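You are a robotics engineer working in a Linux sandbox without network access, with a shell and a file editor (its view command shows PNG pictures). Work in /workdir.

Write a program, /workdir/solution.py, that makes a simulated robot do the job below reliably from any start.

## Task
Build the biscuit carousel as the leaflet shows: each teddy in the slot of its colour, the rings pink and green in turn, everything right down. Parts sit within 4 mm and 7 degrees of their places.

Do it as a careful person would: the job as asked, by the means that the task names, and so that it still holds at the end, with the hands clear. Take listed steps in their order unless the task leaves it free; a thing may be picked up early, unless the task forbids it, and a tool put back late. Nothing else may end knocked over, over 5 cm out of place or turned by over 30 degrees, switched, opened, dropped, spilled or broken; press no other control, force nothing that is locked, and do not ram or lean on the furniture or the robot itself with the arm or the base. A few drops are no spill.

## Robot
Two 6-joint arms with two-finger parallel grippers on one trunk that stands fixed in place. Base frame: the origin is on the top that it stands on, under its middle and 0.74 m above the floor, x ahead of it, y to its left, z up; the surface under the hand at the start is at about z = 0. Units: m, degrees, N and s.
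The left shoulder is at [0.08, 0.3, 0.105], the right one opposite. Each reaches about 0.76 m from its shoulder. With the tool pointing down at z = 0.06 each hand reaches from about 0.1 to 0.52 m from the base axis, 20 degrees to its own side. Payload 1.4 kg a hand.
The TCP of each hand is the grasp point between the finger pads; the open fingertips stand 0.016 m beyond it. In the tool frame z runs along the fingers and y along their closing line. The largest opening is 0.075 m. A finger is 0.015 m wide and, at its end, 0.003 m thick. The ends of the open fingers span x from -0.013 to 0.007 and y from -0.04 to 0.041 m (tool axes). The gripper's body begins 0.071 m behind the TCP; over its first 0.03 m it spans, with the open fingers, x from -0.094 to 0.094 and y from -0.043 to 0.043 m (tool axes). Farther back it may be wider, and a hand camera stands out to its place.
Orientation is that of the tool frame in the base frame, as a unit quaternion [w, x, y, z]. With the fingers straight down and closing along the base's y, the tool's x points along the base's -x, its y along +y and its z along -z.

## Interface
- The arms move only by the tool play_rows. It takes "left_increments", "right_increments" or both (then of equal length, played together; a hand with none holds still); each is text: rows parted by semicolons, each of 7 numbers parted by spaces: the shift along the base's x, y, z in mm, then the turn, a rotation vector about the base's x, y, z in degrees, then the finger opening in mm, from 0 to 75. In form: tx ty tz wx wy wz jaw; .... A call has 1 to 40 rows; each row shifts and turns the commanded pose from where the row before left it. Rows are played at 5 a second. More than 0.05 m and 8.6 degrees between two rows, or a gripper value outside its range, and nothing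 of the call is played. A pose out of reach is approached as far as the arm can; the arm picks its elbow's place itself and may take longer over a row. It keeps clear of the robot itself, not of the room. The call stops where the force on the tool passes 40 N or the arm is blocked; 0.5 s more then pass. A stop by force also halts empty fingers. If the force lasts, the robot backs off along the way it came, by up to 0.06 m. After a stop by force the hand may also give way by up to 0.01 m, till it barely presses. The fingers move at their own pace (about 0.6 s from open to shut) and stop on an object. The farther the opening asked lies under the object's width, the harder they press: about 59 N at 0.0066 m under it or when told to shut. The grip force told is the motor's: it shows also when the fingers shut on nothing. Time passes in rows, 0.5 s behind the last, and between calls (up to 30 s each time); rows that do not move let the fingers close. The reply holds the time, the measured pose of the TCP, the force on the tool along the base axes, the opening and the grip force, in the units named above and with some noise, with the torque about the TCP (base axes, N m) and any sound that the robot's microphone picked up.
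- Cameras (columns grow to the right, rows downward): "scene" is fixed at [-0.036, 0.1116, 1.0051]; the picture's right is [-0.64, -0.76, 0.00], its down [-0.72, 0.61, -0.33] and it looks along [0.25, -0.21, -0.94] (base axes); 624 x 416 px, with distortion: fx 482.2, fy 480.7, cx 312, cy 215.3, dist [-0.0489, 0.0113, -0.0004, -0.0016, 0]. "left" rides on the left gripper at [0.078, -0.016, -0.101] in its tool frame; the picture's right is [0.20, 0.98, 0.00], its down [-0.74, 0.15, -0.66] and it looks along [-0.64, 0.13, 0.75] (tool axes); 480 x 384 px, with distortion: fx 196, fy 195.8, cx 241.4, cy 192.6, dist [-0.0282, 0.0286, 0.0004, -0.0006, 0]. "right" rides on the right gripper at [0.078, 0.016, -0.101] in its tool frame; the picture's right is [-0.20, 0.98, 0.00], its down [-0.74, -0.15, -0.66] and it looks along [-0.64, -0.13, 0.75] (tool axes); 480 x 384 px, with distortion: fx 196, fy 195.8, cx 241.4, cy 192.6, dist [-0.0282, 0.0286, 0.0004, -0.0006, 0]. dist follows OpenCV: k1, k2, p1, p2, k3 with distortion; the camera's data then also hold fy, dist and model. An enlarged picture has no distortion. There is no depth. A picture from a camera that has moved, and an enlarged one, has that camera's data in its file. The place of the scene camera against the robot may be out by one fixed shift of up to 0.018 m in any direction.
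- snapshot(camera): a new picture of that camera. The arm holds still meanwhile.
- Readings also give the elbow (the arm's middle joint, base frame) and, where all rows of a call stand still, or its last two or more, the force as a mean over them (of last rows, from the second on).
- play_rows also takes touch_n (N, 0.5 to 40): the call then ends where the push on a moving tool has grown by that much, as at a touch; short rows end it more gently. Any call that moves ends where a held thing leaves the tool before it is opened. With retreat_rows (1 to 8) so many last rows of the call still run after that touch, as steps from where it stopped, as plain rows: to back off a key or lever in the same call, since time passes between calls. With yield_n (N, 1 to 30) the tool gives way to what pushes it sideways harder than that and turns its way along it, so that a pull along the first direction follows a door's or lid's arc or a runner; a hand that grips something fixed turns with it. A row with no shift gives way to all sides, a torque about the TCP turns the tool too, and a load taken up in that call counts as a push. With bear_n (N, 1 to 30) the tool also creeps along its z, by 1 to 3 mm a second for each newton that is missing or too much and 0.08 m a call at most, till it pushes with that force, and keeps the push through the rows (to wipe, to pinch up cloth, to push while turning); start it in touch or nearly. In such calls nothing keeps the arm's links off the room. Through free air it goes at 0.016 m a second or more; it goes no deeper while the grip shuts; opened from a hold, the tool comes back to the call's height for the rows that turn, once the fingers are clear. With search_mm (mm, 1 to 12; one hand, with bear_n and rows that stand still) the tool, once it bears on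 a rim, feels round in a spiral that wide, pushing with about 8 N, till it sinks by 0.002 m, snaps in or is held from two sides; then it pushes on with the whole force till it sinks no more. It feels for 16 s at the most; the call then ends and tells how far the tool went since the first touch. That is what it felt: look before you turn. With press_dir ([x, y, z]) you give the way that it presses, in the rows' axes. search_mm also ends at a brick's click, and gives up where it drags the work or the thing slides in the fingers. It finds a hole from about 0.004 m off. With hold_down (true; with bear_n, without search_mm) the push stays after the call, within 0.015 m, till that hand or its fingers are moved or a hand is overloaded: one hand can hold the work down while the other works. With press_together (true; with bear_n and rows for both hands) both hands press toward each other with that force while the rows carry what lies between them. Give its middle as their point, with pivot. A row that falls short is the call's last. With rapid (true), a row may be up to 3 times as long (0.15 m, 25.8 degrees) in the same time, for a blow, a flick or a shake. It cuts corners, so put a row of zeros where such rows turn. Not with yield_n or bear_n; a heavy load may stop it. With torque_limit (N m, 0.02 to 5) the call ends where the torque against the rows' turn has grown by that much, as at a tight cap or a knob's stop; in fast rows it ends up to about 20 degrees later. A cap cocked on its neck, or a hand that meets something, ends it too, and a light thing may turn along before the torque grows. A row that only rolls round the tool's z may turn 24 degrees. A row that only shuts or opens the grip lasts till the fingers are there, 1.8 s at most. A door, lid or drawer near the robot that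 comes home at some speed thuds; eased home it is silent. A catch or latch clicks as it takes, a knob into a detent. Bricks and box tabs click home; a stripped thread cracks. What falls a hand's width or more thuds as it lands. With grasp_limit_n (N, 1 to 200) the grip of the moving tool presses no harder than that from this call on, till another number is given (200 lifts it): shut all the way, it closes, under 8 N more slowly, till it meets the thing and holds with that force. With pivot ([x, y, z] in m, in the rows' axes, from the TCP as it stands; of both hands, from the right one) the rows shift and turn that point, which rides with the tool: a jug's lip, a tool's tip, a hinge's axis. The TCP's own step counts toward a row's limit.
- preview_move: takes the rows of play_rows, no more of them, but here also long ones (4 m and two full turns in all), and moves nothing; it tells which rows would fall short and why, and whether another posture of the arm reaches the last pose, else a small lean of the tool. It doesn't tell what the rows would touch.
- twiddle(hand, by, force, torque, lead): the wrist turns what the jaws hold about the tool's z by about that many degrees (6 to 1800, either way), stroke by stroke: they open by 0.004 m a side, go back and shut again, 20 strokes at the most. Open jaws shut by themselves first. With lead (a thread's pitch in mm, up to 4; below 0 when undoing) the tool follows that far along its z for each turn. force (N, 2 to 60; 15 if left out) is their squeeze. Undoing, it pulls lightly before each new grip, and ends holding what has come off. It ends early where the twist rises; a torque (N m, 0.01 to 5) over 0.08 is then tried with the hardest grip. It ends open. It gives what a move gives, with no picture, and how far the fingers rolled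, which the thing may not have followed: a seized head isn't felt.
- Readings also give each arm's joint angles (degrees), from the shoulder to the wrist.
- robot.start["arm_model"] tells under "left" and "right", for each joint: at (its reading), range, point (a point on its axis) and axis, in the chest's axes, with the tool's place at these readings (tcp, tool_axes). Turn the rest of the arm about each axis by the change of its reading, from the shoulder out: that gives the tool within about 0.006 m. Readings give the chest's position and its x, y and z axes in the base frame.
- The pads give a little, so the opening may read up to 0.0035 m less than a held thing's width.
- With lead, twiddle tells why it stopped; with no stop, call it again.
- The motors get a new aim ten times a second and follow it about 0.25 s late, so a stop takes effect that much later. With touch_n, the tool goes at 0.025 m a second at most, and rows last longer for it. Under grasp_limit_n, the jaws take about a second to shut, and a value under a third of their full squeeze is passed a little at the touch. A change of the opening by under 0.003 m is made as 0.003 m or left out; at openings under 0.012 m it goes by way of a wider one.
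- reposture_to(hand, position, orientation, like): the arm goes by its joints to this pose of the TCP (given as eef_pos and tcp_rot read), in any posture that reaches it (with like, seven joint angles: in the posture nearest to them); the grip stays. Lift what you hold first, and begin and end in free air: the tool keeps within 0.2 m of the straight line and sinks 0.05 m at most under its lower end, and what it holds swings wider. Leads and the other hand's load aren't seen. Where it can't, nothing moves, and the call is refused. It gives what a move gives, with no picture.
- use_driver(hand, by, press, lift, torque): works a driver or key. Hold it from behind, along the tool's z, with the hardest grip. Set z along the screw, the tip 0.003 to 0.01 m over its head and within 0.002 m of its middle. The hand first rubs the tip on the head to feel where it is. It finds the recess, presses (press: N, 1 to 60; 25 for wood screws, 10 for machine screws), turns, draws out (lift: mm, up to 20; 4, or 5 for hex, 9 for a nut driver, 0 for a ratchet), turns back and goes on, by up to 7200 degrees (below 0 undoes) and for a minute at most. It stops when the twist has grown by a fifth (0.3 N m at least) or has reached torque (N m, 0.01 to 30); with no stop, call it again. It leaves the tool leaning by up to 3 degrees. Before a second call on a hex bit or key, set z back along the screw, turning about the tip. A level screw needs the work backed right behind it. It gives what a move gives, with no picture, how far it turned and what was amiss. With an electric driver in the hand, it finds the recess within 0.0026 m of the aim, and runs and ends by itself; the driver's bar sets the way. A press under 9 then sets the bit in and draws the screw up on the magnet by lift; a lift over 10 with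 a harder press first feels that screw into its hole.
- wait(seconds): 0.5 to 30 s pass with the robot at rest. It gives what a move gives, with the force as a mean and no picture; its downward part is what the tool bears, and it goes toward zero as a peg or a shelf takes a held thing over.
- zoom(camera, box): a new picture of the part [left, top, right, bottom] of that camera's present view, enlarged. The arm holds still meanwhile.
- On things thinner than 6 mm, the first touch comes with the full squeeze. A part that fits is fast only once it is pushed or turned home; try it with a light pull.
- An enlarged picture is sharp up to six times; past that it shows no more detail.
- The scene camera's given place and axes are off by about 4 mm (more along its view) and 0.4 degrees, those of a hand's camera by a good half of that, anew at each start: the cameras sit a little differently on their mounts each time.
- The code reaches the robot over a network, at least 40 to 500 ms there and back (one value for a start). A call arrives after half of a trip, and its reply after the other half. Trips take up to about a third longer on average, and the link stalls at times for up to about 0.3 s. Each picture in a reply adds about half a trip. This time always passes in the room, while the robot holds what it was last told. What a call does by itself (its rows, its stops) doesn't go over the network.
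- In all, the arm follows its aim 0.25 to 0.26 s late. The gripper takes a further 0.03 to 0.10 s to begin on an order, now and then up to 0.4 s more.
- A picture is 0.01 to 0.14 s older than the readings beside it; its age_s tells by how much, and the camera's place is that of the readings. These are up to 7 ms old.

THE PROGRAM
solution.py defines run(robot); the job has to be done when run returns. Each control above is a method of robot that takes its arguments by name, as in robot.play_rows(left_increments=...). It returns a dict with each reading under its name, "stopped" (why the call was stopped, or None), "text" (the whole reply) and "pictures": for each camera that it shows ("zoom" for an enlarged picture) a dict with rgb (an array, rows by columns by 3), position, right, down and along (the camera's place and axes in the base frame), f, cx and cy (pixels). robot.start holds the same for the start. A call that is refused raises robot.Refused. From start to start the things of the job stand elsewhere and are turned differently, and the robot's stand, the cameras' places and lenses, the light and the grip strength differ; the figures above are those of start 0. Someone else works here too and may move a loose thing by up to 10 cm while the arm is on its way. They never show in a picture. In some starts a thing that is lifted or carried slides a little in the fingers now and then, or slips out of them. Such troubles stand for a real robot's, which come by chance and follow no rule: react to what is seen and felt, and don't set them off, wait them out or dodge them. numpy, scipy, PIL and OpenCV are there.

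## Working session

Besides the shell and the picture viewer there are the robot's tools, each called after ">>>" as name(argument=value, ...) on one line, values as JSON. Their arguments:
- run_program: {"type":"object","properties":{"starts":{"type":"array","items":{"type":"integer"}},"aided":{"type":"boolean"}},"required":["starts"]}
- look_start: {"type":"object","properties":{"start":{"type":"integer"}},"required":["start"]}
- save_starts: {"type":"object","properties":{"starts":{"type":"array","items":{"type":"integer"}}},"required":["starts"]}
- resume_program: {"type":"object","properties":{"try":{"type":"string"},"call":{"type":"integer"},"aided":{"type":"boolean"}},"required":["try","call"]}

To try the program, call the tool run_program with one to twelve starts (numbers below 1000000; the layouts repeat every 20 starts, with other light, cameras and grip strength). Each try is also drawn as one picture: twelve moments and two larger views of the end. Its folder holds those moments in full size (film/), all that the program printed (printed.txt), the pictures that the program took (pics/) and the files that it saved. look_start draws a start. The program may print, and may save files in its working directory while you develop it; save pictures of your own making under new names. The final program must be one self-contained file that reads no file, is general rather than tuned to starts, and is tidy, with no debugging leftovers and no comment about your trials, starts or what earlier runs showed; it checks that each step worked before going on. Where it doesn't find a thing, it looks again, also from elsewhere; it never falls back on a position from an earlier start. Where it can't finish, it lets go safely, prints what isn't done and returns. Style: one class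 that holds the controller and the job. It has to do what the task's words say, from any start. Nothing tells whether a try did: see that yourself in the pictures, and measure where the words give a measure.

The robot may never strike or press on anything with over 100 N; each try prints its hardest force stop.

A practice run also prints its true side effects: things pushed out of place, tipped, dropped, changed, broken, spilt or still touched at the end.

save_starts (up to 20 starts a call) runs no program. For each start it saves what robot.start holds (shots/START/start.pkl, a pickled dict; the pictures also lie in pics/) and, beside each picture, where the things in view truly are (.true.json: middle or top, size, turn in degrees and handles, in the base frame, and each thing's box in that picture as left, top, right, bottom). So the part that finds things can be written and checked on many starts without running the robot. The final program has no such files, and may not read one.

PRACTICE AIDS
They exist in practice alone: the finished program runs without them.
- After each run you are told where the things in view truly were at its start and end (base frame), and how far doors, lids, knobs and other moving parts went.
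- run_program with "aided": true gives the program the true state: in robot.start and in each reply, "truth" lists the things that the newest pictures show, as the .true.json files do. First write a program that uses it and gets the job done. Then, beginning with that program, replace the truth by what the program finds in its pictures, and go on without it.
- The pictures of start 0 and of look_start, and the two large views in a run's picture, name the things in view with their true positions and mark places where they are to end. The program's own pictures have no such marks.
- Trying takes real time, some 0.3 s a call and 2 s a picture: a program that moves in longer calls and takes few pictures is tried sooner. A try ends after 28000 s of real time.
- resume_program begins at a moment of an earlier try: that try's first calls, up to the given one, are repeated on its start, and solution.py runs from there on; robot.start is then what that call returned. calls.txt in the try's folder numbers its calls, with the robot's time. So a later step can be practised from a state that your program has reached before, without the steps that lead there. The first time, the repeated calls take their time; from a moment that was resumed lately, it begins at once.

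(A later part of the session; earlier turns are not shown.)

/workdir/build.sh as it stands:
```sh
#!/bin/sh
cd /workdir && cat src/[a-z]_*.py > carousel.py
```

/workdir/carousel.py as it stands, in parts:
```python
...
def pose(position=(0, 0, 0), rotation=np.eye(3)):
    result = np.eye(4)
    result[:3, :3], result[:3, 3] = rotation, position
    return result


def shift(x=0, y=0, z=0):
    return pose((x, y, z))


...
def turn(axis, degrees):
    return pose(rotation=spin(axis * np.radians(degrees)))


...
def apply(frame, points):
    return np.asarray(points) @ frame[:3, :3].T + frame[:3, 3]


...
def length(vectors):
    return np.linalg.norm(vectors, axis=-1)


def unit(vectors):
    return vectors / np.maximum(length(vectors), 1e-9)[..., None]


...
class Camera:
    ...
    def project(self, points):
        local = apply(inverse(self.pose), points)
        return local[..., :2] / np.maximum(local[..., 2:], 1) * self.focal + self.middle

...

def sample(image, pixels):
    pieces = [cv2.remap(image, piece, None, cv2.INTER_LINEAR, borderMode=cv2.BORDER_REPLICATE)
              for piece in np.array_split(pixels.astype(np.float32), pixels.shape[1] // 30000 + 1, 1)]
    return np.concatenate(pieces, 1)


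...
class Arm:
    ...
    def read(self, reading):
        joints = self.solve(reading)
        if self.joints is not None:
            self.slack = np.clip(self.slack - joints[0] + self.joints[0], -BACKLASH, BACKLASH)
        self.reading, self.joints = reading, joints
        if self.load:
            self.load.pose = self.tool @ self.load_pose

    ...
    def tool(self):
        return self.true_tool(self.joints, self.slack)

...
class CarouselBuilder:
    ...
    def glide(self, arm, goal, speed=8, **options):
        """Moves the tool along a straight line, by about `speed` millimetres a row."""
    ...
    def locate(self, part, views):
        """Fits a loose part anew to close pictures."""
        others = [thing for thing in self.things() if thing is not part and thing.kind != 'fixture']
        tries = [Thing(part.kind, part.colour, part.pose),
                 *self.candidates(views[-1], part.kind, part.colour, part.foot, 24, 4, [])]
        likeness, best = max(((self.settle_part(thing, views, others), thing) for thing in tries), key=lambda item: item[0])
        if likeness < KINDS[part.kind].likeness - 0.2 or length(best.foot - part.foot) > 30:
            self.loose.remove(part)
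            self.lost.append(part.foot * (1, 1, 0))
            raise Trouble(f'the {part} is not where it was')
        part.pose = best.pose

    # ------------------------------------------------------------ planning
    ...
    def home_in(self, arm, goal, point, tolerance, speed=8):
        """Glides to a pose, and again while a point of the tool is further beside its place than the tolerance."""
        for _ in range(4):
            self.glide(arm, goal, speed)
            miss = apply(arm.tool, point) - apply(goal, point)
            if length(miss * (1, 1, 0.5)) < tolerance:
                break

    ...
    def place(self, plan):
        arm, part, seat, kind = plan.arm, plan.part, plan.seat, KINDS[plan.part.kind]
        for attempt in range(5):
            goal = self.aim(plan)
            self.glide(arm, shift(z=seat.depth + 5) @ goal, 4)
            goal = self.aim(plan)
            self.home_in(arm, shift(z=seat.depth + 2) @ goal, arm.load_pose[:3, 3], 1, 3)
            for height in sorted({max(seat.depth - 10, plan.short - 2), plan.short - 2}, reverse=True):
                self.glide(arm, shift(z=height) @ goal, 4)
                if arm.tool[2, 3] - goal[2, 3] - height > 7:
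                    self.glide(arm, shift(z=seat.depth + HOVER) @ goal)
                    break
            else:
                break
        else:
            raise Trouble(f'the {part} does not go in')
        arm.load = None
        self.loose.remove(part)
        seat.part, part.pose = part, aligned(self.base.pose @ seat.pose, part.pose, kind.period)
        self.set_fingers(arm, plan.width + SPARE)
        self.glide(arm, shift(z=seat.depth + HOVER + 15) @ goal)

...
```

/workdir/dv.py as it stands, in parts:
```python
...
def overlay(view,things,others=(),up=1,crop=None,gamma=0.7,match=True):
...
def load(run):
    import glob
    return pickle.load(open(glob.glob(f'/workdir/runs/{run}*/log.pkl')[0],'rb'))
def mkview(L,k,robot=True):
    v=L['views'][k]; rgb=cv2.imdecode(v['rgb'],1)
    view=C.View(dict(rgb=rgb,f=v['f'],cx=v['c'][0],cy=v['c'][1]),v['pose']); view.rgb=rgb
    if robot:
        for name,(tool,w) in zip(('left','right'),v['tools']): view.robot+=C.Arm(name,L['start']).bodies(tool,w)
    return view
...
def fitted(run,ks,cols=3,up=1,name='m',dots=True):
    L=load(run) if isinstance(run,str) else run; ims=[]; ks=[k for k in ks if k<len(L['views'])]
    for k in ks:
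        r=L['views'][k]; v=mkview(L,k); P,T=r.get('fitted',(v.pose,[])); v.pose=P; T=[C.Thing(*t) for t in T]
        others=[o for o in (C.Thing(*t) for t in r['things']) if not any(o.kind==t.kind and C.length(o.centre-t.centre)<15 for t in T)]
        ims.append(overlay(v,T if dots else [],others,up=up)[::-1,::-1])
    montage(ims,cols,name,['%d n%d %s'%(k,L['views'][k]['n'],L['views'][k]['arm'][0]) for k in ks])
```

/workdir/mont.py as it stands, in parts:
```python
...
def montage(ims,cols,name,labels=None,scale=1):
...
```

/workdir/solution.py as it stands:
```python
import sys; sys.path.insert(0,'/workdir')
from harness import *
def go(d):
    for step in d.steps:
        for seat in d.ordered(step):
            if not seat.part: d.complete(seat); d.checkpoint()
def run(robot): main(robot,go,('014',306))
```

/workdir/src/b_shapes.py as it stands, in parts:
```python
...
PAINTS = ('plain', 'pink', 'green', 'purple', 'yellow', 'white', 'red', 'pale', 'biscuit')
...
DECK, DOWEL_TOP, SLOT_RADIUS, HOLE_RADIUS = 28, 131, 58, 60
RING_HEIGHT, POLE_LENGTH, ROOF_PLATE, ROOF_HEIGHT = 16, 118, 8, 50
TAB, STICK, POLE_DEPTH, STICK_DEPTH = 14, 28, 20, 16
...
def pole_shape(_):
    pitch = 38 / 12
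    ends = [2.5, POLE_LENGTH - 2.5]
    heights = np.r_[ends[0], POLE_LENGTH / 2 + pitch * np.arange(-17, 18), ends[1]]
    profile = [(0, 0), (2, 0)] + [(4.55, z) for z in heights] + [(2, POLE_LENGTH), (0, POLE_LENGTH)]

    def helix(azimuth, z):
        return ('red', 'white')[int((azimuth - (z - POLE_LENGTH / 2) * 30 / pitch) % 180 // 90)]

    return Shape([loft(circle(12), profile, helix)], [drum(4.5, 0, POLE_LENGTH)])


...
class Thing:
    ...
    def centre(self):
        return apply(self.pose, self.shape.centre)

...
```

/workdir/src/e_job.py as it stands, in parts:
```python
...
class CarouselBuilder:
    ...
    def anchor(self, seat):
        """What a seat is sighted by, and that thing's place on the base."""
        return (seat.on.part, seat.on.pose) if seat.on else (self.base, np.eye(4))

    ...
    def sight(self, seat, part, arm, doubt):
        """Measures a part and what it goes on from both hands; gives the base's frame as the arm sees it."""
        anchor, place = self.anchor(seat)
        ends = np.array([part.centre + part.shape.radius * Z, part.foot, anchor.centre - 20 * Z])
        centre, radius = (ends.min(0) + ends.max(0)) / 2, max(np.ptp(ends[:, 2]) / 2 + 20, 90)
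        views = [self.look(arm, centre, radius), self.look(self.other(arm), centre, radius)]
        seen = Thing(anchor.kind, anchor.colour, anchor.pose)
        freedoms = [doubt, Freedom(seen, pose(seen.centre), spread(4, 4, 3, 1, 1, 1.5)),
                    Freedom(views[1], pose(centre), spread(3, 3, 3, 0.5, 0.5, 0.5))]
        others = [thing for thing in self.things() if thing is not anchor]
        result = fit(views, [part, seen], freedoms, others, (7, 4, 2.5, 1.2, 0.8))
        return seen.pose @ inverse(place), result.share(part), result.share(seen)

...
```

View /workdir/v/m.png

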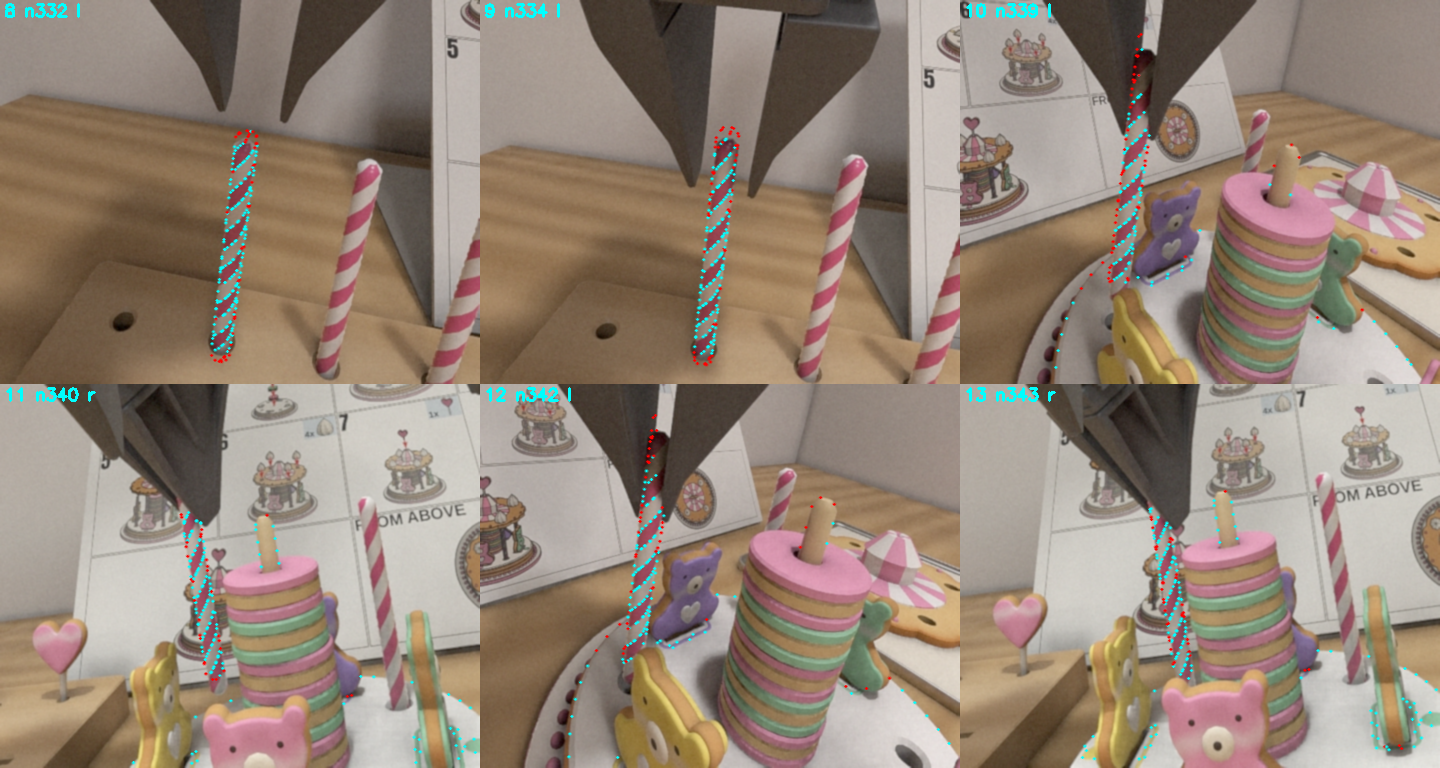

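```bash
cd /workdir && python3 - <<'EOF'
p='src/c_vision.py'; s=open(p).read()
s=s.replace('''

def sample(image, pixels):''','''
    def topped(self, pole):
        """A pole's pose screwed along its own stripes, which all look alike, until it ends where they do."""
        rises = np.arange(-14, 14.1, 0.5)
        axis = apply(pole.pose, (POLE_LENGTH + rises)[:, None] * Z)
        across = unit(np.cross(pole.pose[:3, 2], axis[0] - self.pose[:3, 3])) * np.linspace(-3, 3, 7)[:, None]
        red = sample(self.layers[PAINTS.index('red')], self.project(axis[:, None] + across)).max(1)
        rise = rises[np.argmax(np.cumsum(red - 0.35))]
        return pole.pose @ shift(z=rise) @ turn(Z, rise * 180 / STRIPE_PITCH)


def sample(image, pixels):''',1)
open(p,'w').write(s)
p='src/b_shapes.py'; s=open(p).read()
s=s.replace("    pitch = 38 / 12\n","    pitch = STRIPE_PITCH / 6\n")
s=s.replace("RING_HEIGHT, POLE_LENGTH, ROOF_PLATE, ROOF_HEIGHT = 16, 118, 8, 50","RING_HEIGHT, POLE_LENGTH, STRIPE_PITCH, ROOF_PLATE, ROOF_HEIGHT = 16, 118, 19, 8, 50")
open(p,'w').write(s)
p='src/e_job.py'; s=open(p).read()
s=s.replace("        part.pose = best.pose\n","        part.pose = views[-1].topped(best) if part.kind == 'pole' else best.pose\n")
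s=s.replace("(1, 1, 0.5)) < tolerance","(1, 1, 0.25)) < tolerance")
s=s.replace("""            self.glide(arm, shift(z=seat.depth + 5) @ goal, 4)
""","""            self.glide(arm, shift(z=seat.depth + 6) @ goal, 4)
""")
s=s.replace("shift(z=seat.depth + 2) @ goal, arm.load_pose","shift(z=seat.depth + 3) @ goal, arm.load_pose")
s=s.replace("""            for height in sorted({max(seat.depth - 10, plan.short - 2), plan.short - 2}, reverse=True):
                self.glide(arm, shift(z=height) @ goal, 4)
                if arm.tool[2, 3] - goal[2, 3] - height > 7:
""","""            for height in [seat.depth - 14] * (seat.depth > 30) + [plan.short - 2]:
                self.glide(arm, shift(z=height) @ goal, 4)
                if arm.tool[2, 3] - goal[2, 3] - height > (7 if seat.depth > 30 else seat.depth / 2 + 2):
""")
open(p,'w').write(s)
EOF
./build.sh; cat > t13.py <<'EOF'
from dv import *
from carousel import *
ims=[]
for run,ks in (('015',[0,1]),('014',[78,79]),('016',[0,1,8,9])):
    L=load(run)
    for k in ks:
        v=mkview(L,k); t=Thing(*L['views'][k]['fitted'][1][0]); z=t.centre[2]; t.pose=v.topped(t); print(run,k,z,t.centre)
        ims.append(overlay(v,[t],[],up=2,crop=(apply(t.pose,100*Z),100))[::-1,::-1])
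montage(ims,8,'m',None)
EOF
python3 t13.py
```

```text
015 0 65.32959425050778 [466.73 306.63  62.33]
015 1 71.5811524168452 [468.66 306.86  62.08]
014 78 65.73657680811134 [465.59 306.23  63.24]
014 79 69.46920257469431 [467.1  306.43  61.47]
016 0 66.94231183999736 [463.27 305.87  65.44]
016 1 66.96559192731284 [464.92 306.47  62.97]
016 8 66.99455576343327 [468.61 257.82  61.5 ]
016 9 66.97266523668213 [470.31 257.73  61.47]
```

View /workdir/v/m.png

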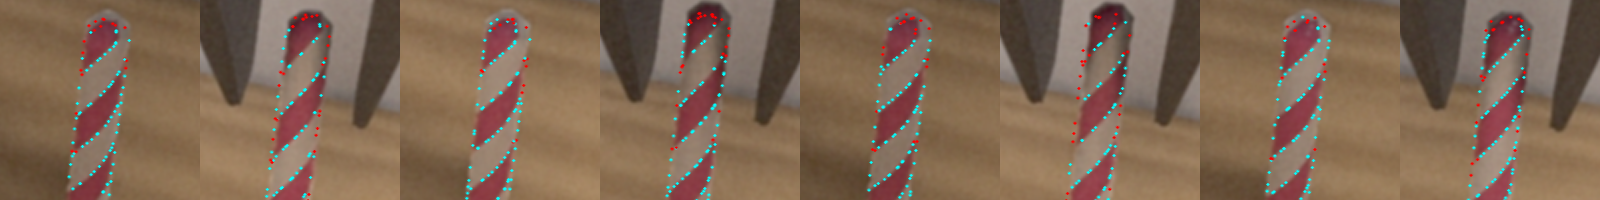

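```bash
cd /workdir && sed -i 's/axis = apply(pole.pose, (POLE_LENGTH + rises)\[:, None\] \* Z)/axis = apply(pole.pose, (POLE_LENGTH - 1.5 + rises)[:, None] * Z)/' src/c_vision.py && ./build.sh && sed -i "s/('014',306)/('016',330)/" solution.py
```

```text
(no output)
```

>>> resume_program(try="016_start4", call=330, aided=true)

```text
start 4: the program ran to its end; ended at 823 s after 87 calls; force stops 0; side effects: cr roof is still touched; picture: runs/017_start4/film.png
truly, at the start (base frame, m): carousel base middle [0.364, -0.054, 0.065], turned -89.0 degrees; carousel teddy middle [0.401, 0.175, 0.042], turned -90.0 degrees; striped sugar pole middle [0.466, 0.301, 0.067], turned -90.0 degrees; meringue middle [0.267, -0.217, 0.017], turned -87.0 degrees; carousel teddy middle [0.401, 0.295, 0.042], turned -90.0 degrees; striped sugar pole middle [0.466, 0.253, 0.067], turned -90.0 degrees; meringue middle [0.27, -0.267, 0.017], turned -87.0 degrees; carousel teddy middle [0.401, 0.115, 0.042], turned -90.0 degrees; striped sugar pole middle [0.466, 0.205, 0.067], turned -90.0 degrees; meringue middle [0.272, -0.317, 0.017], turned -87.0 degrees; carousel teddy middle [0.401, 0.235, 0.042], turned -90.0 degrees; striped sugar pole middle [0.466, 0.157, 0.067], turned -90.0 degrees; meringue middle [0.275, -0.367, 0.017], turned -87.0 degrees; ring biscuit middle [0.315, 0.315, 0.016], turned 150.0 degrees; ring biscuit middle [0.331, 0.205, 0.016], turned -90.0 degrees; ring biscuit middle [0.331, 0.123, 0.016], turned -90.0 degrees
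truly, at the end (base frame, m): carousel base middle [0.364, -0.054, 0.065], turned -90.0 degrees; carousel teddy middle [0.306, -0.054, 0.047], turned -90.0 degrees; striped sugar pole middle [0.406, -0.096, 0.067], turned -139.0 degrees; meringue middle [0.267, -0.217, 0.017], turned -87.0 degrees; carousel teddy middle [0.364, -0.112, 0.047], turned 179.0 degrees; striped sugar pole middle [0.403, -0.01, 0.067], turned -127.0 degrees; meringue middle [0.27, -0.267, 0.017], turned -87.0 degrees; carousel teddy middle [0.422, -0.054, 0.047], turned -91.0 degrees; striped sugar pole middle [0.319, -0.096, 0.067], turned -118.0 degrees; meringue middle [0.272, -0.317, 0.017], turned -87.0 degrees; carousel teddy middle [0.364, 0.005, 0.047], turned 0.0 degrees; striped sugar pole middle [0.323, -0.01, 0.067], turned -115.0 degrees; meringue middle [0.275, -0.367, 0.017], turned -87.0 degrees; ring biscuit middle [0.364, -0.054, 0.068], turned 137.0 degrees; ring biscuit middle [0.364, -0.053, 0.084], turned -134.0 degrees; ring biscuit middle [0.364, -0.053, 0.1], turned -134.0 degrees
held width 7.9 force 27.3
[386 t774]  sight v18 shares 0.77/282 0.84/128 part [ 0.6 -2.  -1.9 -1.   2.2  0.1] base [ 0.2  0.8 -0.7 -0.   0.3  0. ] TRUE [313.  -7.  98.] yaw -114.0 tilt 2
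[387 t777]   glide [ 6.6 -2.4 -7. ] miss [-0.1  0.9 -0.8] F [0.4, -0.5, 0.4]
[389 t777]  sight v20 shares 0.79/307 0.81/120 part [-0.5  0.3 -0.  -0.3  0.  -0.1] base [-0.9 -0.8 -0.4 -0.1  0.2 -0.2] TRUE [323. -10.  91.] yaw -114.0 tilt 1
[390 t779]   glide [-1.9 -1.5 -2.4] miss [-1.4  1.9 -1. ] F [1.1, -1.3, 0.5]
[391 t781]   glide [ 0.3 -1.4  1. ] miss [-2.3  0.5 -0.9] F [1.1, -1.2, 0.0]
[392 t782]   glide [ 1.8 -0.3  0.9] miss [-0.2  0.9 -0.8] F [-0.8, 1.2, -1.0]
[393 t784]   glide [  0.2  -0.3 -24.2] miss [-0.1 -0.4  3.2] F [0.0, -0.2, 3.3]
[397 t788]  sight v22 shares 0.81/347 0.80/197 part [ 0.9  1.9  0.7 -1.4  2.2 -1. ] base [-1.1 -1.1 -0.3 -0.2 -0.1 -0.1] TRUE [323. -10.  67.] yaw -115.0 tilt 3
[397 t788]  INSPECT [3.5 2.6]
[397 t788] checkpoint
[399 t795] PLAN pink roof right cost 7 tilt 24 width 42 short 0
[402 t800]  locate v24 like 0.91 [ 401.9 -286.    27.5] moved [ 0.6 -0.4 -0.7 -0.1 -0.1  0.1] 
[404 t803]  locate v25 like 0.92 [ 402.2 -286.    27.3] moved [ 0.3  0.1 -0.1  0.1 -0.1 -0. ] 
[408 t810]  held width 41.8 force 12.2
[411 t815]  sight v26 shares 0.85/369 0.67/39 part [-0.5  0.6  0.3 -0.2 -0.5 -0.2] base [ 0.1  0.8 -0.7  0.3  0.4 -0.1] 
[412 t818]   glide [-0.5  2.7 -6.5] miss [-1.5  1.1 -2.3] F [1.9, 1.1, -0.1]
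[414 t818]  sight v28 shares 0.85/356 0.50/19 part [-0.1  0.2  0.5  0.1 -0.1  0. ] base [ 1.5  1.1 -1.6  0.3  0.1 -0.8] 
[415 t820]   glide [ 1.7 -1.1 -1.3] miss [-2.  -0.2 -2.7] F [2.2, 0.3, -0.4]
[416 t822]   glide [1.6 0.  2.6] miss [-1.5 -2.2 -3.4] F [2.8, 2.5, -0.1]
[417 t823]   glide [1.2 1.9 3.4] miss [-0.5 -0.  -0.9] F [0.1, 0.5, -0.9]
Traceback (most recent call last):
  File "/workdir/harness.py", line 75, in main
    try: f(d)
         ~^^^
  File "solution.py", line 6, in go
    if not seat.part: d.complete(seat); d.checkpoint()
                      ~~~~~~~~~~^^^^^^
  File "/workdir/carousel.py", line 1320, in complete
    return self.fill(seat)
           ~~~~~~~~~^^^^^^
  File "/workdir/carousel.py", line 1313, in fill
    self.place(plan)
    ~~~~~~~~~~^^^^^^
  File "/workdir/carousel.py", line 1272, in place
    for height in [seat.depth - 14] * (seat.depth > 30) + [plan.short - 2]:
                  ~~~~~~~~~~~~~~~~~~^~~~~~~~~~~~~~~~~~~
TypeError: can't multiply sequence by non-int of type 'numpy.bool'

[417 t823] real 180 s
```

```bash
cd /workdir && head -42 runs/017_start4/printed.txt | cut -c1-200; ls runs/017_start4; python3 -c "
import dv
dv.fitted('017',[24,25,26,27,28,29],3)"
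```

```text
[330 t0] PLAN red pole left cost 7 tilt 35 width 9 short 0
[332 t678]  locate v0 like 0.81 [468.8 257.9  63. ] moved [ 4.   2.9 -1.4  0.9 -1.6 14.6] TRUE [465. 253.  67.] yaw -90.0 tilt 0
[334 t681]  locate v1 like 0.69 [471.1 257.4  63. ] moved [-2.1  0.1  0.   0.8 -0.2 12.3] TRUE [465. 253.  67.] yaw -90.0 tilt 0
[337 t688]  held width 7.9 force 22.4
[340 t693]  sight v2 shares 0.49/305 0.89/72 part [-1.9  0.1  1.7  0.3  0.6 -0.2] base [-1.2  0.2 -1.3 -0.  -0.  -0.1] TRUE [400.  -7. 109.] yaw -132.0 tilt 2
[341 t696]   glide [ -2.1   1.1 -14.7] miss [-0.6  1.4 -3.9] F [1.4, 0.2, 0.5]
[343 t696]  sight v4 shares 0.46/265 0.78/102 part [ 0.1  0.1 -0.8 -0.1 -0.1 -0.1] base [-1.   0.7 -0.7  0.3  0.   0.1] TRUE [398.  -5.  91.] yaw -132.0 tilt 2
[344 t698]   glide [ 0.4 -1.3  1.1] miss [-3.1  2.9 -1.9] F [-1.9, 0.3, -1.3]
[345 t700]   glide [ 2.  -2.2  1.8] miss [-0.7  1.3 -1.5] F [-1.1, 1.8, -1.2]
[346 t701]   glide [ 0.3 -1.   1.5] miss [-0.4 -1.7  0.9] F [-0.8, 1.6, -0.8]
[347 t702]   glide [ 0.2  1.5 -0.9] miss [ 1.5 -1.8  1.4] F [-0.1, -0.6, 0.1]
[348 t705]   glide [ -1.1   1.5 -26.3] miss [ 3.2 -3.4  4.2] F [1.0, -1.6, 2.7]
[352 t708]  sight v6 shares 0.70/322 0.88/119 part [-2.   2.2  1.2 -0.6 -2.5  0.1] base [-0.7  0.7 -1.4  0.1  0.1 -0.3] TRUE [404. -10.  67.] yaw -127.0 tilt 3
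[352 t708]  INSPECT [3.5 2.6]
[352 t708] checkpoint
[353 t718] PLAN red pole left cost 7 tilt 35 width 9 short 0
[355 t722]  locate v8 like 0.83 [468.8 207.4  63.5] moved [  -0.4    1.8   -1.6    2.6    2.5 -153.2] TRUE [465. 205.  67.] yaw -90.0 tilt 0
[357 t725]  locate v9 like 0.80 [468.7 207.3  64. ] moved [ 0.  -0.2  0.5 -0.1 -0.1  2.2] TRUE [465. 205.  67.] yaw -90.0 tilt 0
[360 t732]  held width 7.6 force 38.7
[363 t738]  sight v10 shares 0.79/294 0.76/107 part [ 1.3 -1.8 -4.2 -0.9  0.7  0.6] base [ 0.6  1.1 -0.3 -0.2  0.   0.3] TRUE [316. -92. 100.] yaw -118.0 tilt 1
[364 t740]   glide [ 5.3 -2.8 -9.7] miss [-2.1  0.9 -0.1] F [1.0, -2.2, 1.3]
[366 t740]  sight v12 shares 0.82/297 0.77/131 part [-0.3  0.2 -0.1  0.2 -0.1  0.2] base [-1.3 -0.8 -0.6 -0.2  0.1  0. ] TRUE [322. -94.  91.] yaw -118.0 tilt 1
[367 t743]   glide [-1.1 -2.  -3.3] miss [-0.5  3.2 -0.9] F [2.4, -3.8, 0.9]
[368 t744]   glide [-0.  -2.2  0.9] miss [-2.1  2.4 -1.3] F [1.1, -0.1, -0.5]
[369 t745]   glide [ 1.5 -1.5  1.3] miss [-1.8  2.  -1.3] F [3.1, -1.9, 0.7]
[370 t747]   glide [ 1.2 -1.3  1.3] miss [0.3 1.  2.2] F [-0.9, 2.6, -2.6]
[371 t749]   glide [  0.   -1.  -27.2] miss [ 1.3 -0.2  3.8] F [0.4, 0.7, 2.5]
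[375 t752]  sight v14 shares 0.77/345 0.79/165 part [-3.8  0.9  1.   0.3 -2.6 -0.7] base [-1.4 -0.7 -0.9 -0.2 -0.1  0.1] TRUE [319. -96.  67.] yaw -118.0 tilt 3
[375 t752]  INSPECT [3.2 2.6]
[375 t752] checkpoint
[375 t752] PLAN red pole left cost 7 tilt 35 width 9 short 0
[377 t760]  locate v16 like 0.77 [463.6 160.2  67.4] moved [-3.2  0.1  2.  -0.5  1.7 20.6] TRUE [465. 157.  67.] yaw -90.0 tilt 0
[379 t762]  locate v17 like 0.68 [467.8 159.1  64. ] moved [-2.  -1.  -3.6  1.1 -1.5  3.5] TRUE [465. 157.  67.] yaw -90.0 tilt 0
[383 t770]  held width 7.9 force 27.3
[386 t774]  sight v18 shares 0.77/282 0.84/128 part [ 0.6 -2.  -1.9 -1.   2.2  0.1] base [ 0.2  0.8 -0.7 -0.   0.3  0. ] TRUE [313.  -7.  98.] yaw -114.0 tilt 2
[387 t777]   glide [ 6.6 -2.4 -7. ] miss [-0.1  0.9 -0.8] F [0.4, -0.5, 0.4]
[389 t777]  sight v20 shares 0.79/307 0.81/120 part [-0.5  0.3 -0.  -0.3  0.  -0.1] base [-0.9 -0.8 -0.4 -0.1  0.2 -0.2] TRUE [323. -10.  91.] yaw -114.0 tilt 1
[390 t779]   glide [-1.9 -1.5 -2.4] miss [-1.4  1.9 -1. ] F [1.1, -1.3, 0.5]
[391 t781]   glide [ 0.3 -1.4  1. ] miss [-2.3  0.5 -0.9] F [1.1, -1.2, 0.0]
[392 t782]   glide [ 1.8 -0.3  0.9] miss [-0.2  0.9 -0.8] F [-0.8, 1.2, -1.0]
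[393 t784]   glide [  0.2  -0.3 -24.2] miss [-0.1 -0.4  3.2] F [0.0, -0.2, 3.3]
[397 t788]  sight v22 shares 0.81/347 0.80/197 part [ 0.9  1.9  0.7 -1.4  2.2 -1. ] base [-1.1 -1.1 -0.3 -0.2 -0.1 -0.1] TRUE [323. -10.  67.] yaw -115.0 tilt 3
calls.txt
film
film.png
log.pkl
pics
printed.txt
solution.py
state_352.pkl
state_375.pkl
state_397.pkl
```

View /workdir/v/m.png

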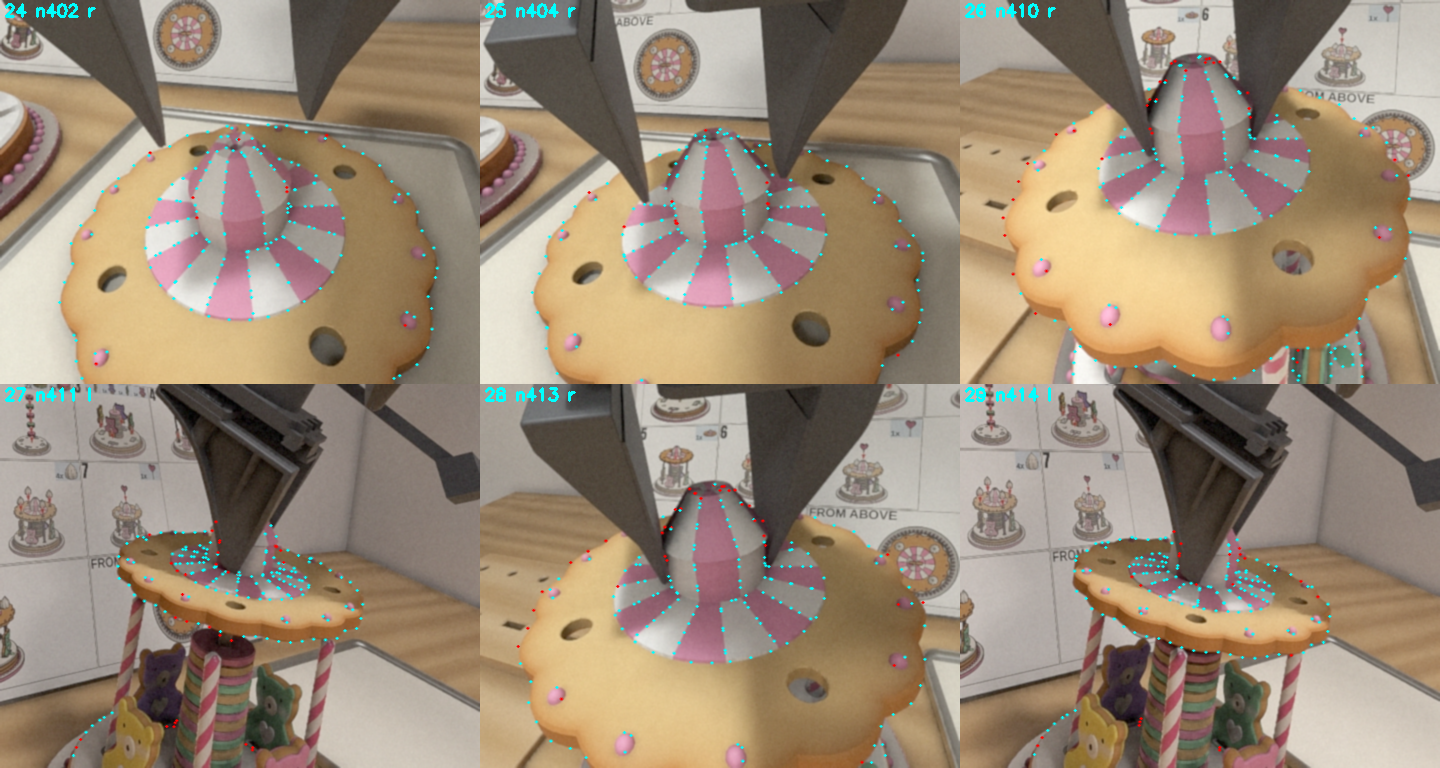

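```bash
cd /workdir && python3 - <<'EOF'
p='src/e_job.py'; s=open(p).read()
s=s.replace("[seat.depth - 14] * (seat.depth > 30) + [plan.short - 2]","[seat.depth - 14] * int(seat.depth > 30) + [plan.short - 2]")
s=s.replace("""        ends = np.array([part.centre + part.shape.radius * Z, part.foot, anchor.centre - 20 * Z])
        centre, radius = (ends.min(0) + ends.max(0)) / 2, max(np.ptp(ends[:, 2]) / 2 + 20, 90)
""","""        corners = np.concatenate([apply(thing.pose, thing.shape.triangles[thing.shape.paints > 0, 0]) for thing in (part, anchor)])
        centre = (corners.min(0) + corners.max(0)) / 2
        radius = length(corners - centre).max()
""")
open(p,'w').write(s)
EOF
./build.sh; sed -i "s/('016',330)/('017',397)/" solution.py
```

```text
(no output)
```

>>> resume_program(try="017_start4", call=397, aided=true)

```text
start 4: the program ran to its end; ended at 1041 s after 139 calls; force stops 0; side effects: cr kiss0 broken; cr kiss2 broken; picture: runs/018_start4/film.png
truly, at the start (base frame, m): carousel base middle [0.364, -0.054, 0.065], turned -89.0 degrees; carousel teddy middle [0.401, 0.175, 0.042], turned -90.0 degrees; striped sugar pole middle [0.466, 0.301, 0.067], turned -90.0 degrees; meringue middle [0.267, -0.217, 0.017], turned -87.0 degrees; carousel teddy middle [0.401, 0.295, 0.042], turned -90.0 degrees; striped sugar pole middle [0.466, 0.253, 0.067], turned -90.0 degrees; meringue middle [0.27, -0.267, 0.017], turned -87.0 degrees; carousel teddy middle [0.401, 0.115, 0.042], turned -90.0 degrees; striped sugar pole middle [0.466, 0.205, 0.067], turned -90.0 degrees; meringue middle [0.272, -0.317, 0.017], turned -87.0 degrees; carousel teddy middle [0.401, 0.235, 0.042], turned -90.0 degrees; striped sugar pole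 middle [0.466, 0.157, 0.067], turned -90.0 degrees; meringue middle [0.275, -0.367, 0.017], turned -87.0 degrees; ring biscuit middle [0.315, 0.315, 0.016], turned 150.0 degrees; ring biscuit middle [0.331, 0.205, 0.016], turned -90.0 degrees; ring biscuit middle [0.331, 0.123, 0.016], turned -90.0 degrees
truly, at the end (base frame, m): carousel base middle [0.375, -0.02, 0.065], turned -102.0 degrees; carousel teddy middle [0.318, -0.008, 0.047], turned -102.0 degrees; striped sugar pole middle [0.409, -0.07, 0.067], turned -161.0 degrees; meringue middle [0.397, 0.018, 0.129], turned -125.0 degrees; carousel teddy middle [0.363, -0.074, 0.047], turned 168.0 degrees; meringue middle [0.331, 0.015, 0.129], turned -37.0 degrees; carousel teddy middle [0.432, -0.033, 0.047], turned -103.0 degrees; striped sugar pole middle [0.325, -0.054, 0.067], turned -130.0 degrees; meringue middle [0.185, 0.009, 0.008], turned -51.0 degrees; carousel teddy middle [0.388, 0.039, 0.047], turned -12.0 degrees; striped sugar pole middle [0.341, 0.03, 0.067], turned -132.0 degrees; meringue middle [0.284, -0.167, 0.008], turned -94.0 degrees; ring biscuit middle [0.376, -0.021, 0.068], turned 124.0 degrees; ring biscuit middle [0.376, -0.02, 0.084], turned -148.0 degrees; ring biscuit middle [0.376, -0.02, 0.1], turned -148.0 degrees; ring biscuit middle [0.376, -0.021, 0.052], turned -109.0 degrees
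nt
[488 t959] PLAN pale meringue right cost 16 tilt 24 width 24 short 0
[490 t963]  locate v32 like 0.74 [ 274.3 -317.7   19.9] moved [-4.2  1.3  5.  -0.1 -0.7  0. ] TRUE [ 272. -317.   17.] yaw -87.0 tilt 0
[492 t965]  locate v33 like 0.85 [ 273.4 -317.6   20.8] moved [-0.5 -0.   0.9 -0.4 -1.6  0. ] TRUE [ 272. -317.   17.] yaw -87.0 tilt 0
[495 t971]  held width 20.2 force 10.4
[498 t977]  sight v34 shares 0.72/87 0.14/318 part [  0.4   2.1  -0.4  -0.7 -11.5  -0.2] base [ 7.1 -5.9 -3.3 -0.4 -1.1 -0.1] TRUE [315. -22. 123.] yaw -84.0 tilt 12
[499 t981]   glide [12.1  4.8 17.7] miss [-11.2  -4.6 -21.5] F [-4.3, -3.3, 5.5]
[501 t981]  sight v36 shares 0.62/74 0.13/272 part [-2.1  1.  -0.6  1.6  3.6 -1.3] base [ 7.  -6.1 -2.8 -1.3 -1.9  0.9] TRUE [315. -22. 122.] yaw -84.0 tilt 9
[502 t985]   glide [ 5.6  4.4 16.3] miss [ 15.4  13.2 -11.7] F [0.3, 2.1, 7.8]
[503 t987]   glide [-14.  -11.7  12.3] miss [ 14.5  13.7 -12.9] F [-0.5, -0.2, 6.4]
[504 t990]   glide [-13.  -12.4  13.6] miss [ 14.   14.  -13.3] F [-2.1, -1.6, 7.3]
[505 t992]   glide [-12.6 -12.6  13.9] miss [ 13.9  14.1 -13.4] F [-1.1, 0.6, 8.0]
[506 t995]   glide [-12.6 -12.7  -1. ] miss [14.7 14.9 -0.8] F [-2.3, -2.5, 11.0]
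   SOUND heard: thud
[510 t998]  sight v38 shares 0.30/110 0.06/259 part [ 7.8  0.5  4.3  6.8 -0.  -1.7] base [ 5.7  0.8 -2.7 -0.1 -0.4 -0.5] TRUE [336.  20. 126.] yaw -44.0 tilt 8
[510 t998]  INSPECT [8. 7.]
[510 t998] checkpoint
[512 t1004] PLAN pink heart left cost 12 tilt 45 width 8 short 0
[515 t1011]  locate v40 like 0.71 [464.8 120.8  44.9] moved [8.3 3.9 5.7 1.2 1.7 2.7] 
[517 t1014]  locate v41 like 0.55 [465.1 110.5  38.7] moved [-9.8 -0.8 -6.2 -0.2 -0.8 -1.7] 
[522 t1022]  held width 7.9 force 23.3
[526 t1028]  sight v42 shares 0.60/242 0.10/321 part [-0.3 -1.   1.7 -0.1 -0.3  0.2] base [-5.   1.6  2.8 -0.5  0.2 -2.1] 
[527 t1031]   glide [-2.7  2.7 -2.6] miss [-2.   2.3 -3.7] F [-0.6, -0.7, 0.7]
[529 t1031]  sight v44 shares 0.54/246 0.09/337 part [ 0.   0.3  0.6  0.2 -0.6  0.1] base [-2.1  4.3  2.3  0.6  0.5 -0.7] 
[530 t1033]   glide [ 4.9 -2.3  0.7] miss [-1.1  1.7  1.1] F [-0.6, 1.4, -0.8]
[531 t1034]   glide [ 0.9 -1.5 -1.2] miss [-0.7 -0.4 -1.3] F [0.3, -0.4, 0.9]
[532 t1036]   glide [  0.5   0.4 -19.7] miss [-0.3  0.9 -1.5] F [1.5, -1.8, 1.8]
   SOUND heard: thud
[536 t1040]  sight v46 shares 0.02/237 0.10/300 part [-0.1  0.2  0.3  0.4 -0.   0. ] base [-3.7  2.3  2.9 -0.   0.4  1.4] 
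[536 t1040]  INSPECT [4.  1.5]
[536 t1040] checkpoint
[536 t1040] real 488 s
```

```bash
cd /workdir && head -70 runs/018_start4/printed.txt | cut -c1-200; ls runs/018_start4; python3 -c "
import dv
dv.fitted('018',list(range(4,20)),4)"
```

```text
[399 t795] PLAN pink roof right cost 7 tilt 24 width 42 short 0
[402 t800]  locate v0 like 0.91 [ 402.2 -286.    27.3] moved [ 0.9 -0.4 -0.9 -0.1 -0.2  0. ] 
[404 t803]  locate v1 like 0.93 [ 402.3 -285.8   27.4] moved [0.2 0.2 0.1 0.  0.  0.1] 
[407 t809]  held width 41.8 force 12.4
[410 t814]  sight v2 shares 0.85/368 0.74/70 part [-0.7  0.4  1.2 -0.2 -0.4 -0.3] base [ 0.   0.5 -1.1 -0.1  0.2  0.1] 
[411 t817]   glide [-1.4  0.9 -9.5] miss [-0.6 -0.3 -2.7] F [1.9, 1.1, 0.2]
[413 t817]  sight v4 shares 0.83/367 0.78/69 part [ 0.4  0.2  0.3 -0.1 -0.1 -0.1] base [-0.2  0.4 -1.  -0.   0.3  0.1] 
[414 t819]   glide [ 0.6 -0.5  0.2] miss [-1.6  0.  -2.1] F [1.4, 1.9, 0.6]
[415 t821]   glide [ 1.3 -0.2  2.1] miss [-0.7 -2.  -3.7] F [3.7, 2.7, 1.2]
[416 t822]   glide [0.5 1.7 3.6] miss [-0.3 -1.1 -2.6] F [0.1, -0.9, -2.6]
[417 t823]   glide [0.1 0.9 2.5] miss [-0.2  0.3 -1. ] F [0.5, 0.4, -2.5]
[418 t826]   glide [  0.   -0.3 -27. ] miss [0.4 0.  6.2] F [0.4, 0.6, 0.5]
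[422 t829]  sight v6 shares 0.92/412 0.75/61 part [-0.5  0.8 -1.6  0.3  0.6 -0.6] base [-1.1  0.8 -0.9  0.2  0.5  0.3] 
[422 t829]  INSPECT [1.  0.9]
[422 t829] checkpoint
[423 t836] PLAN pale meringue right cost 16 tilt 24 width 24 short 0
[426 t844]  locate v8 like 0.70 [ 280.5 -366.7   20.9] moved [ 0.2  2.2  3.8 -0.4 -0.5 -0. ] TRUE [ 275. -367.   17.] yaw -87.0 tilt 0
[428 t847]  locate v9 like 0.66 [ 281.  -368.1   19.3] moved [ 0.7 -1.3 -1.6  0.3 -0.6 -0. ] TRUE [ 275. -367.   17.] yaw -87.0 tilt 0
[432 t855]  held width 20.2 force 10.7
[435 t860]  sight v10 shares 0.56/105 0.89/279 part [ 0.1  0.8  2.9 -4.  -1.8  1.5] base [ 0.5  0.1 -2.   0.6  0.5 -0.9] TRUE [407. -95. 152.] yaw -26.0 tilt 1
[436 t862]   glide [-0.1  0.2 -7.7] miss [-0.2 -0.7  1.6] F [-0.5, -0.5, -0.5]
[438 t862]  sight v12 shares 0.60/104 0.92/287 part [ 0.9  0.2 -1.2 -0.4 -2.2  0.1] base [-1.1  0.8 -1.6  0.4  0.4 -0.7] TRUE [407. -97. 146.] yaw -27.0 tilt 5
[439 t865]   glide [ 0.   1.5 -4.8] miss [ 0.3  0.6 -0.3] F [-0.3, 0.3, -0.2]
[440 t867]   glide [ -0.3  -0.5 -14.7] miss [1.6 0.1 0.7] F [2.6, 1.8, 1.7]
[444 t870]  sight v14 shares 0.60/134 0.91/292 part [-0.9 -0.7 -1.6  4.5  2.9 -0.2] base [-0.7  1.1 -2.3  0.5  0.3 -0.7] TRUE [405. -95. 129.] yaw -27.0 tilt 0
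[444 t870]  INSPECT [1.4 4.7]
[444 t870] checkpoint
[445 t876] PLAN pale meringue right cost 15 tilt 24 width 24 short 0
[447 t883]  locate v16 like 0.61 [ 270.4 -220.2   20.8] moved [-2.7 -4.   7.1  0.3 -0.2 -0. ] TRUE [ 267. -217.   17.] yaw -87.0 tilt 0
[449 t885]  locate v17 like 0.63 [ 270.6 -220.1   20.6] moved [ 0.3  0.2 -0.2  0.1 -0.3  0. ] TRUE [ 267. -217.   17.] yaw -87.0 tilt 0
[452 t892]  held width 18.0 force 9.6
[455 t897]  sight v18 shares 0.36/117 0.92/288 part [ 3.3 -1.6  6.6  3.2  9.9 -2.3] base [-1.3  1.3 -2.3  0.3  0.5 -0.5] TRUE [408. -10. 154.] yaw -112.0 tilt 1
[456 t901]   glide [-1.8  1.8 -6.5] miss [ 0.5  0.3 -1.4] F [2.2, 2.0, 1.3]
[458 t901]  sight v20 shares 0.34/112 0.91/282 part [ 4.9  1.3  6.2 -1.6  3.   0.9] base [-1.   1.4 -1.6  0.4  0.4 -0.5] TRUE [407.  -8. 146.] yaw -112.0 tilt 10
[459 t904]   glide [ 0.3 -1.6  6.8] miss [ 0.3 -1.2 -1.2] F [2.1, 1.4, 1.5]
[460 t906]   glide [-0.3  1.1  1.2] miss [-0.7 -0.2 -0.4] F [1.1, 0.0, 0.0]
[461 t907]   glide [  0.6   0.3 -14.6] miss [0.4 1.  1.6] F [1.7, 1.4, 1.6]
[465 t910]  sight v22 shares 0.39/116 0.91/258 part [-0.1 -0.9 -3.3  1.6 -9.7  0.5] base [-1.7  0.6 -2.4  0.   0.6 -0.6] TRUE [406. -11. 129.] yaw -113.0 tilt 0
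[465 t910]  INSPECT [ 1.1 10.5]
[465 t910] checkpoint
[465 t910] PLAN pale meringue right cost 14 tilt 24 width 24 short 0
[467 t920]  locate v24 like 0.76 [ 274.  -264.1   22. ] moved [ 0.7  5.4  5.3 -0.5 -0.2  0. ] TRUE [ 270. -267.   17.] yaw -87.0 tilt 0
[469 t922]  locate v25 like 0.62 [ 275.1 -266.6   18.9] moved [ 1.4 -2.2 -3.2  0.9 -0.9 -0. ] TRUE [ 270. -267.   17.] yaw -87.0 tilt 0
[472 t929]  held width 19.4 force 9.7
[475 t935]  sight v26 shares 0.67/132 0.91/316 part [-1.3 -1.1  7.6 -1.3 22.6  1. ] base [-0.3  2.  -1.2  0.4  0.2 -0.6] TRUE [323. -95. 153.] yaw 8.0 tilt 1
[476 t941]   glide [-9.1 -1.1 -8.5] miss [-0.4  1.   0.1] F [0.2, 0.1, 1.6]
[478 t941]  sight v28 shares 0.43/142 0.89/332 part [ 1.   0.1  1.   0.7  2.3 -0.9] base [-1.   1.1 -1.   0.1  0.4 -0.6] TRUE [315. -95. 147.] yaw 6.0 tilt 22
[479 t944]   glide [-0.1 -1.6 -1.4] miss [-1.1  0.6  0.5] F [1.1, 1.8, 0.5]
[480 t945]   glide [ 1.  -0.5 -0.5] miss [ 0.3 -0.8 -2. ] F [-0.2, 0.0, 1.0]
[481 t946]   glide [-0.4  0.8  2. ] miss [-0.3 -2.7 -3.1] F [-1.7, -1.7, -1.4]
[482 t948]   glide [0.2 2.4 3. ] miss [-0.   1.7  1.1] F [0.8, -0.6, -0.1]
[483 t950]   glide [ -0.   -1.5 -16.1] miss [0.4 1.3 1. ] F [1.0, -0.9, 2.0]
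[487 t953]  sight v30 shares 0.54/196 0.88/375 part [-2.5  2.7 -0.7  5.5  0.6 -0.3] base [-0.2  2.2 -1.2  0.2  0.2 -2. ] TRUE [318. -93. 129.] yaw 8.0 tilt 0
[487 t953]  INSPECT [1.5 5.3]
[487 t953] checkpoint
[488 t959] PLAN pale meringue right cost 16 tilt 24 width 24 short 0
[490 t963]  locate v32 like 0.74 [ 274.3 -317.7   19.9] moved [-4.2  1.3  5.  -0.1 -0.7  0. ] TRUE [ 272. -317.   17.] yaw -87.0 tilt 0
[492 t965]  locate v33 like 0.85 [ 273.4 -317.6   20.8] moved [-0.5 -0.   0.9 -0.4 -1.6  0. ] TRUE [ 272. -317.   17.] yaw -87.0 tilt 0
[495 t971]  held width 20.2 force 10.4
[498 t977]  sight v34 shares 0.72/87 0.14/318 part [  0.4   2.1  -0.4  -0.7 -11.5  -0.2] base [ 7.1 -5.9 -3.3 -0.4 -1.1 -0.1] TRUE [315. -22. 123.] yaw -84.0 tilt 12
[499 t981]   glide [12.1  4.8 17.7] miss [-11.2  -4.6 -21.5] F [-4.3, -3.3, 5.5]
[501 t981]  sight v36 shares 0.62/74 0.13/272 part [-2.1  1.  -0.6  1.6  3.6 -1.3] base [ 7.  -6.1 -2.8 -1.3 -1.9  0.9] TRUE [315. -22. 122.] yaw -84.0 tilt 9
[502 t985]   glide [ 5.6  4.4 16.3] miss [ 15.4  13.2 -11.7] F [0.3, 2.1, 7.8]
[503 t987]   glide [-14.  -11.7  12.3] miss [ 14.5  13.7 -12.9] F [-0.5, -0.2, 6.4]
[504 t990]   glide [-13.  -12.4  13.6] miss [ 14.   14.  -13.3] F [-2.1, -1.6, 7.3]
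[505 t992]   glide [-12.6 -12.6  13.9] miss [ 13.9  14.1 -13.4] F [-1.1, 0.6, 8.0]
[506 t995]   glide [-12.6 -12.7  -1. ] miss [14.7 14.9 -0.8] F [-2.3, -2.5, 11.0]
   SOUND heard: thud
[510 t998]  sight v38 shares 0.30/110 0.06/259 part [ 7.8  0.5  4.3  6.8 -0.  -1.7] base [ 5.7  0.8 -2.7 -0.1 -0.4 -0.5] TRUE [336.  20. 126.] yaw -44.0 tilt 8
[510 t998]  INSPECT [8. 7.]
calls.txt
film
film.png
log.pkl
pics
printed.txt
solution.py
state_422.pkl
state_444.pkl
state_465.pkl
state_487.pkl
state_510.pkl
state_536.pkl
```

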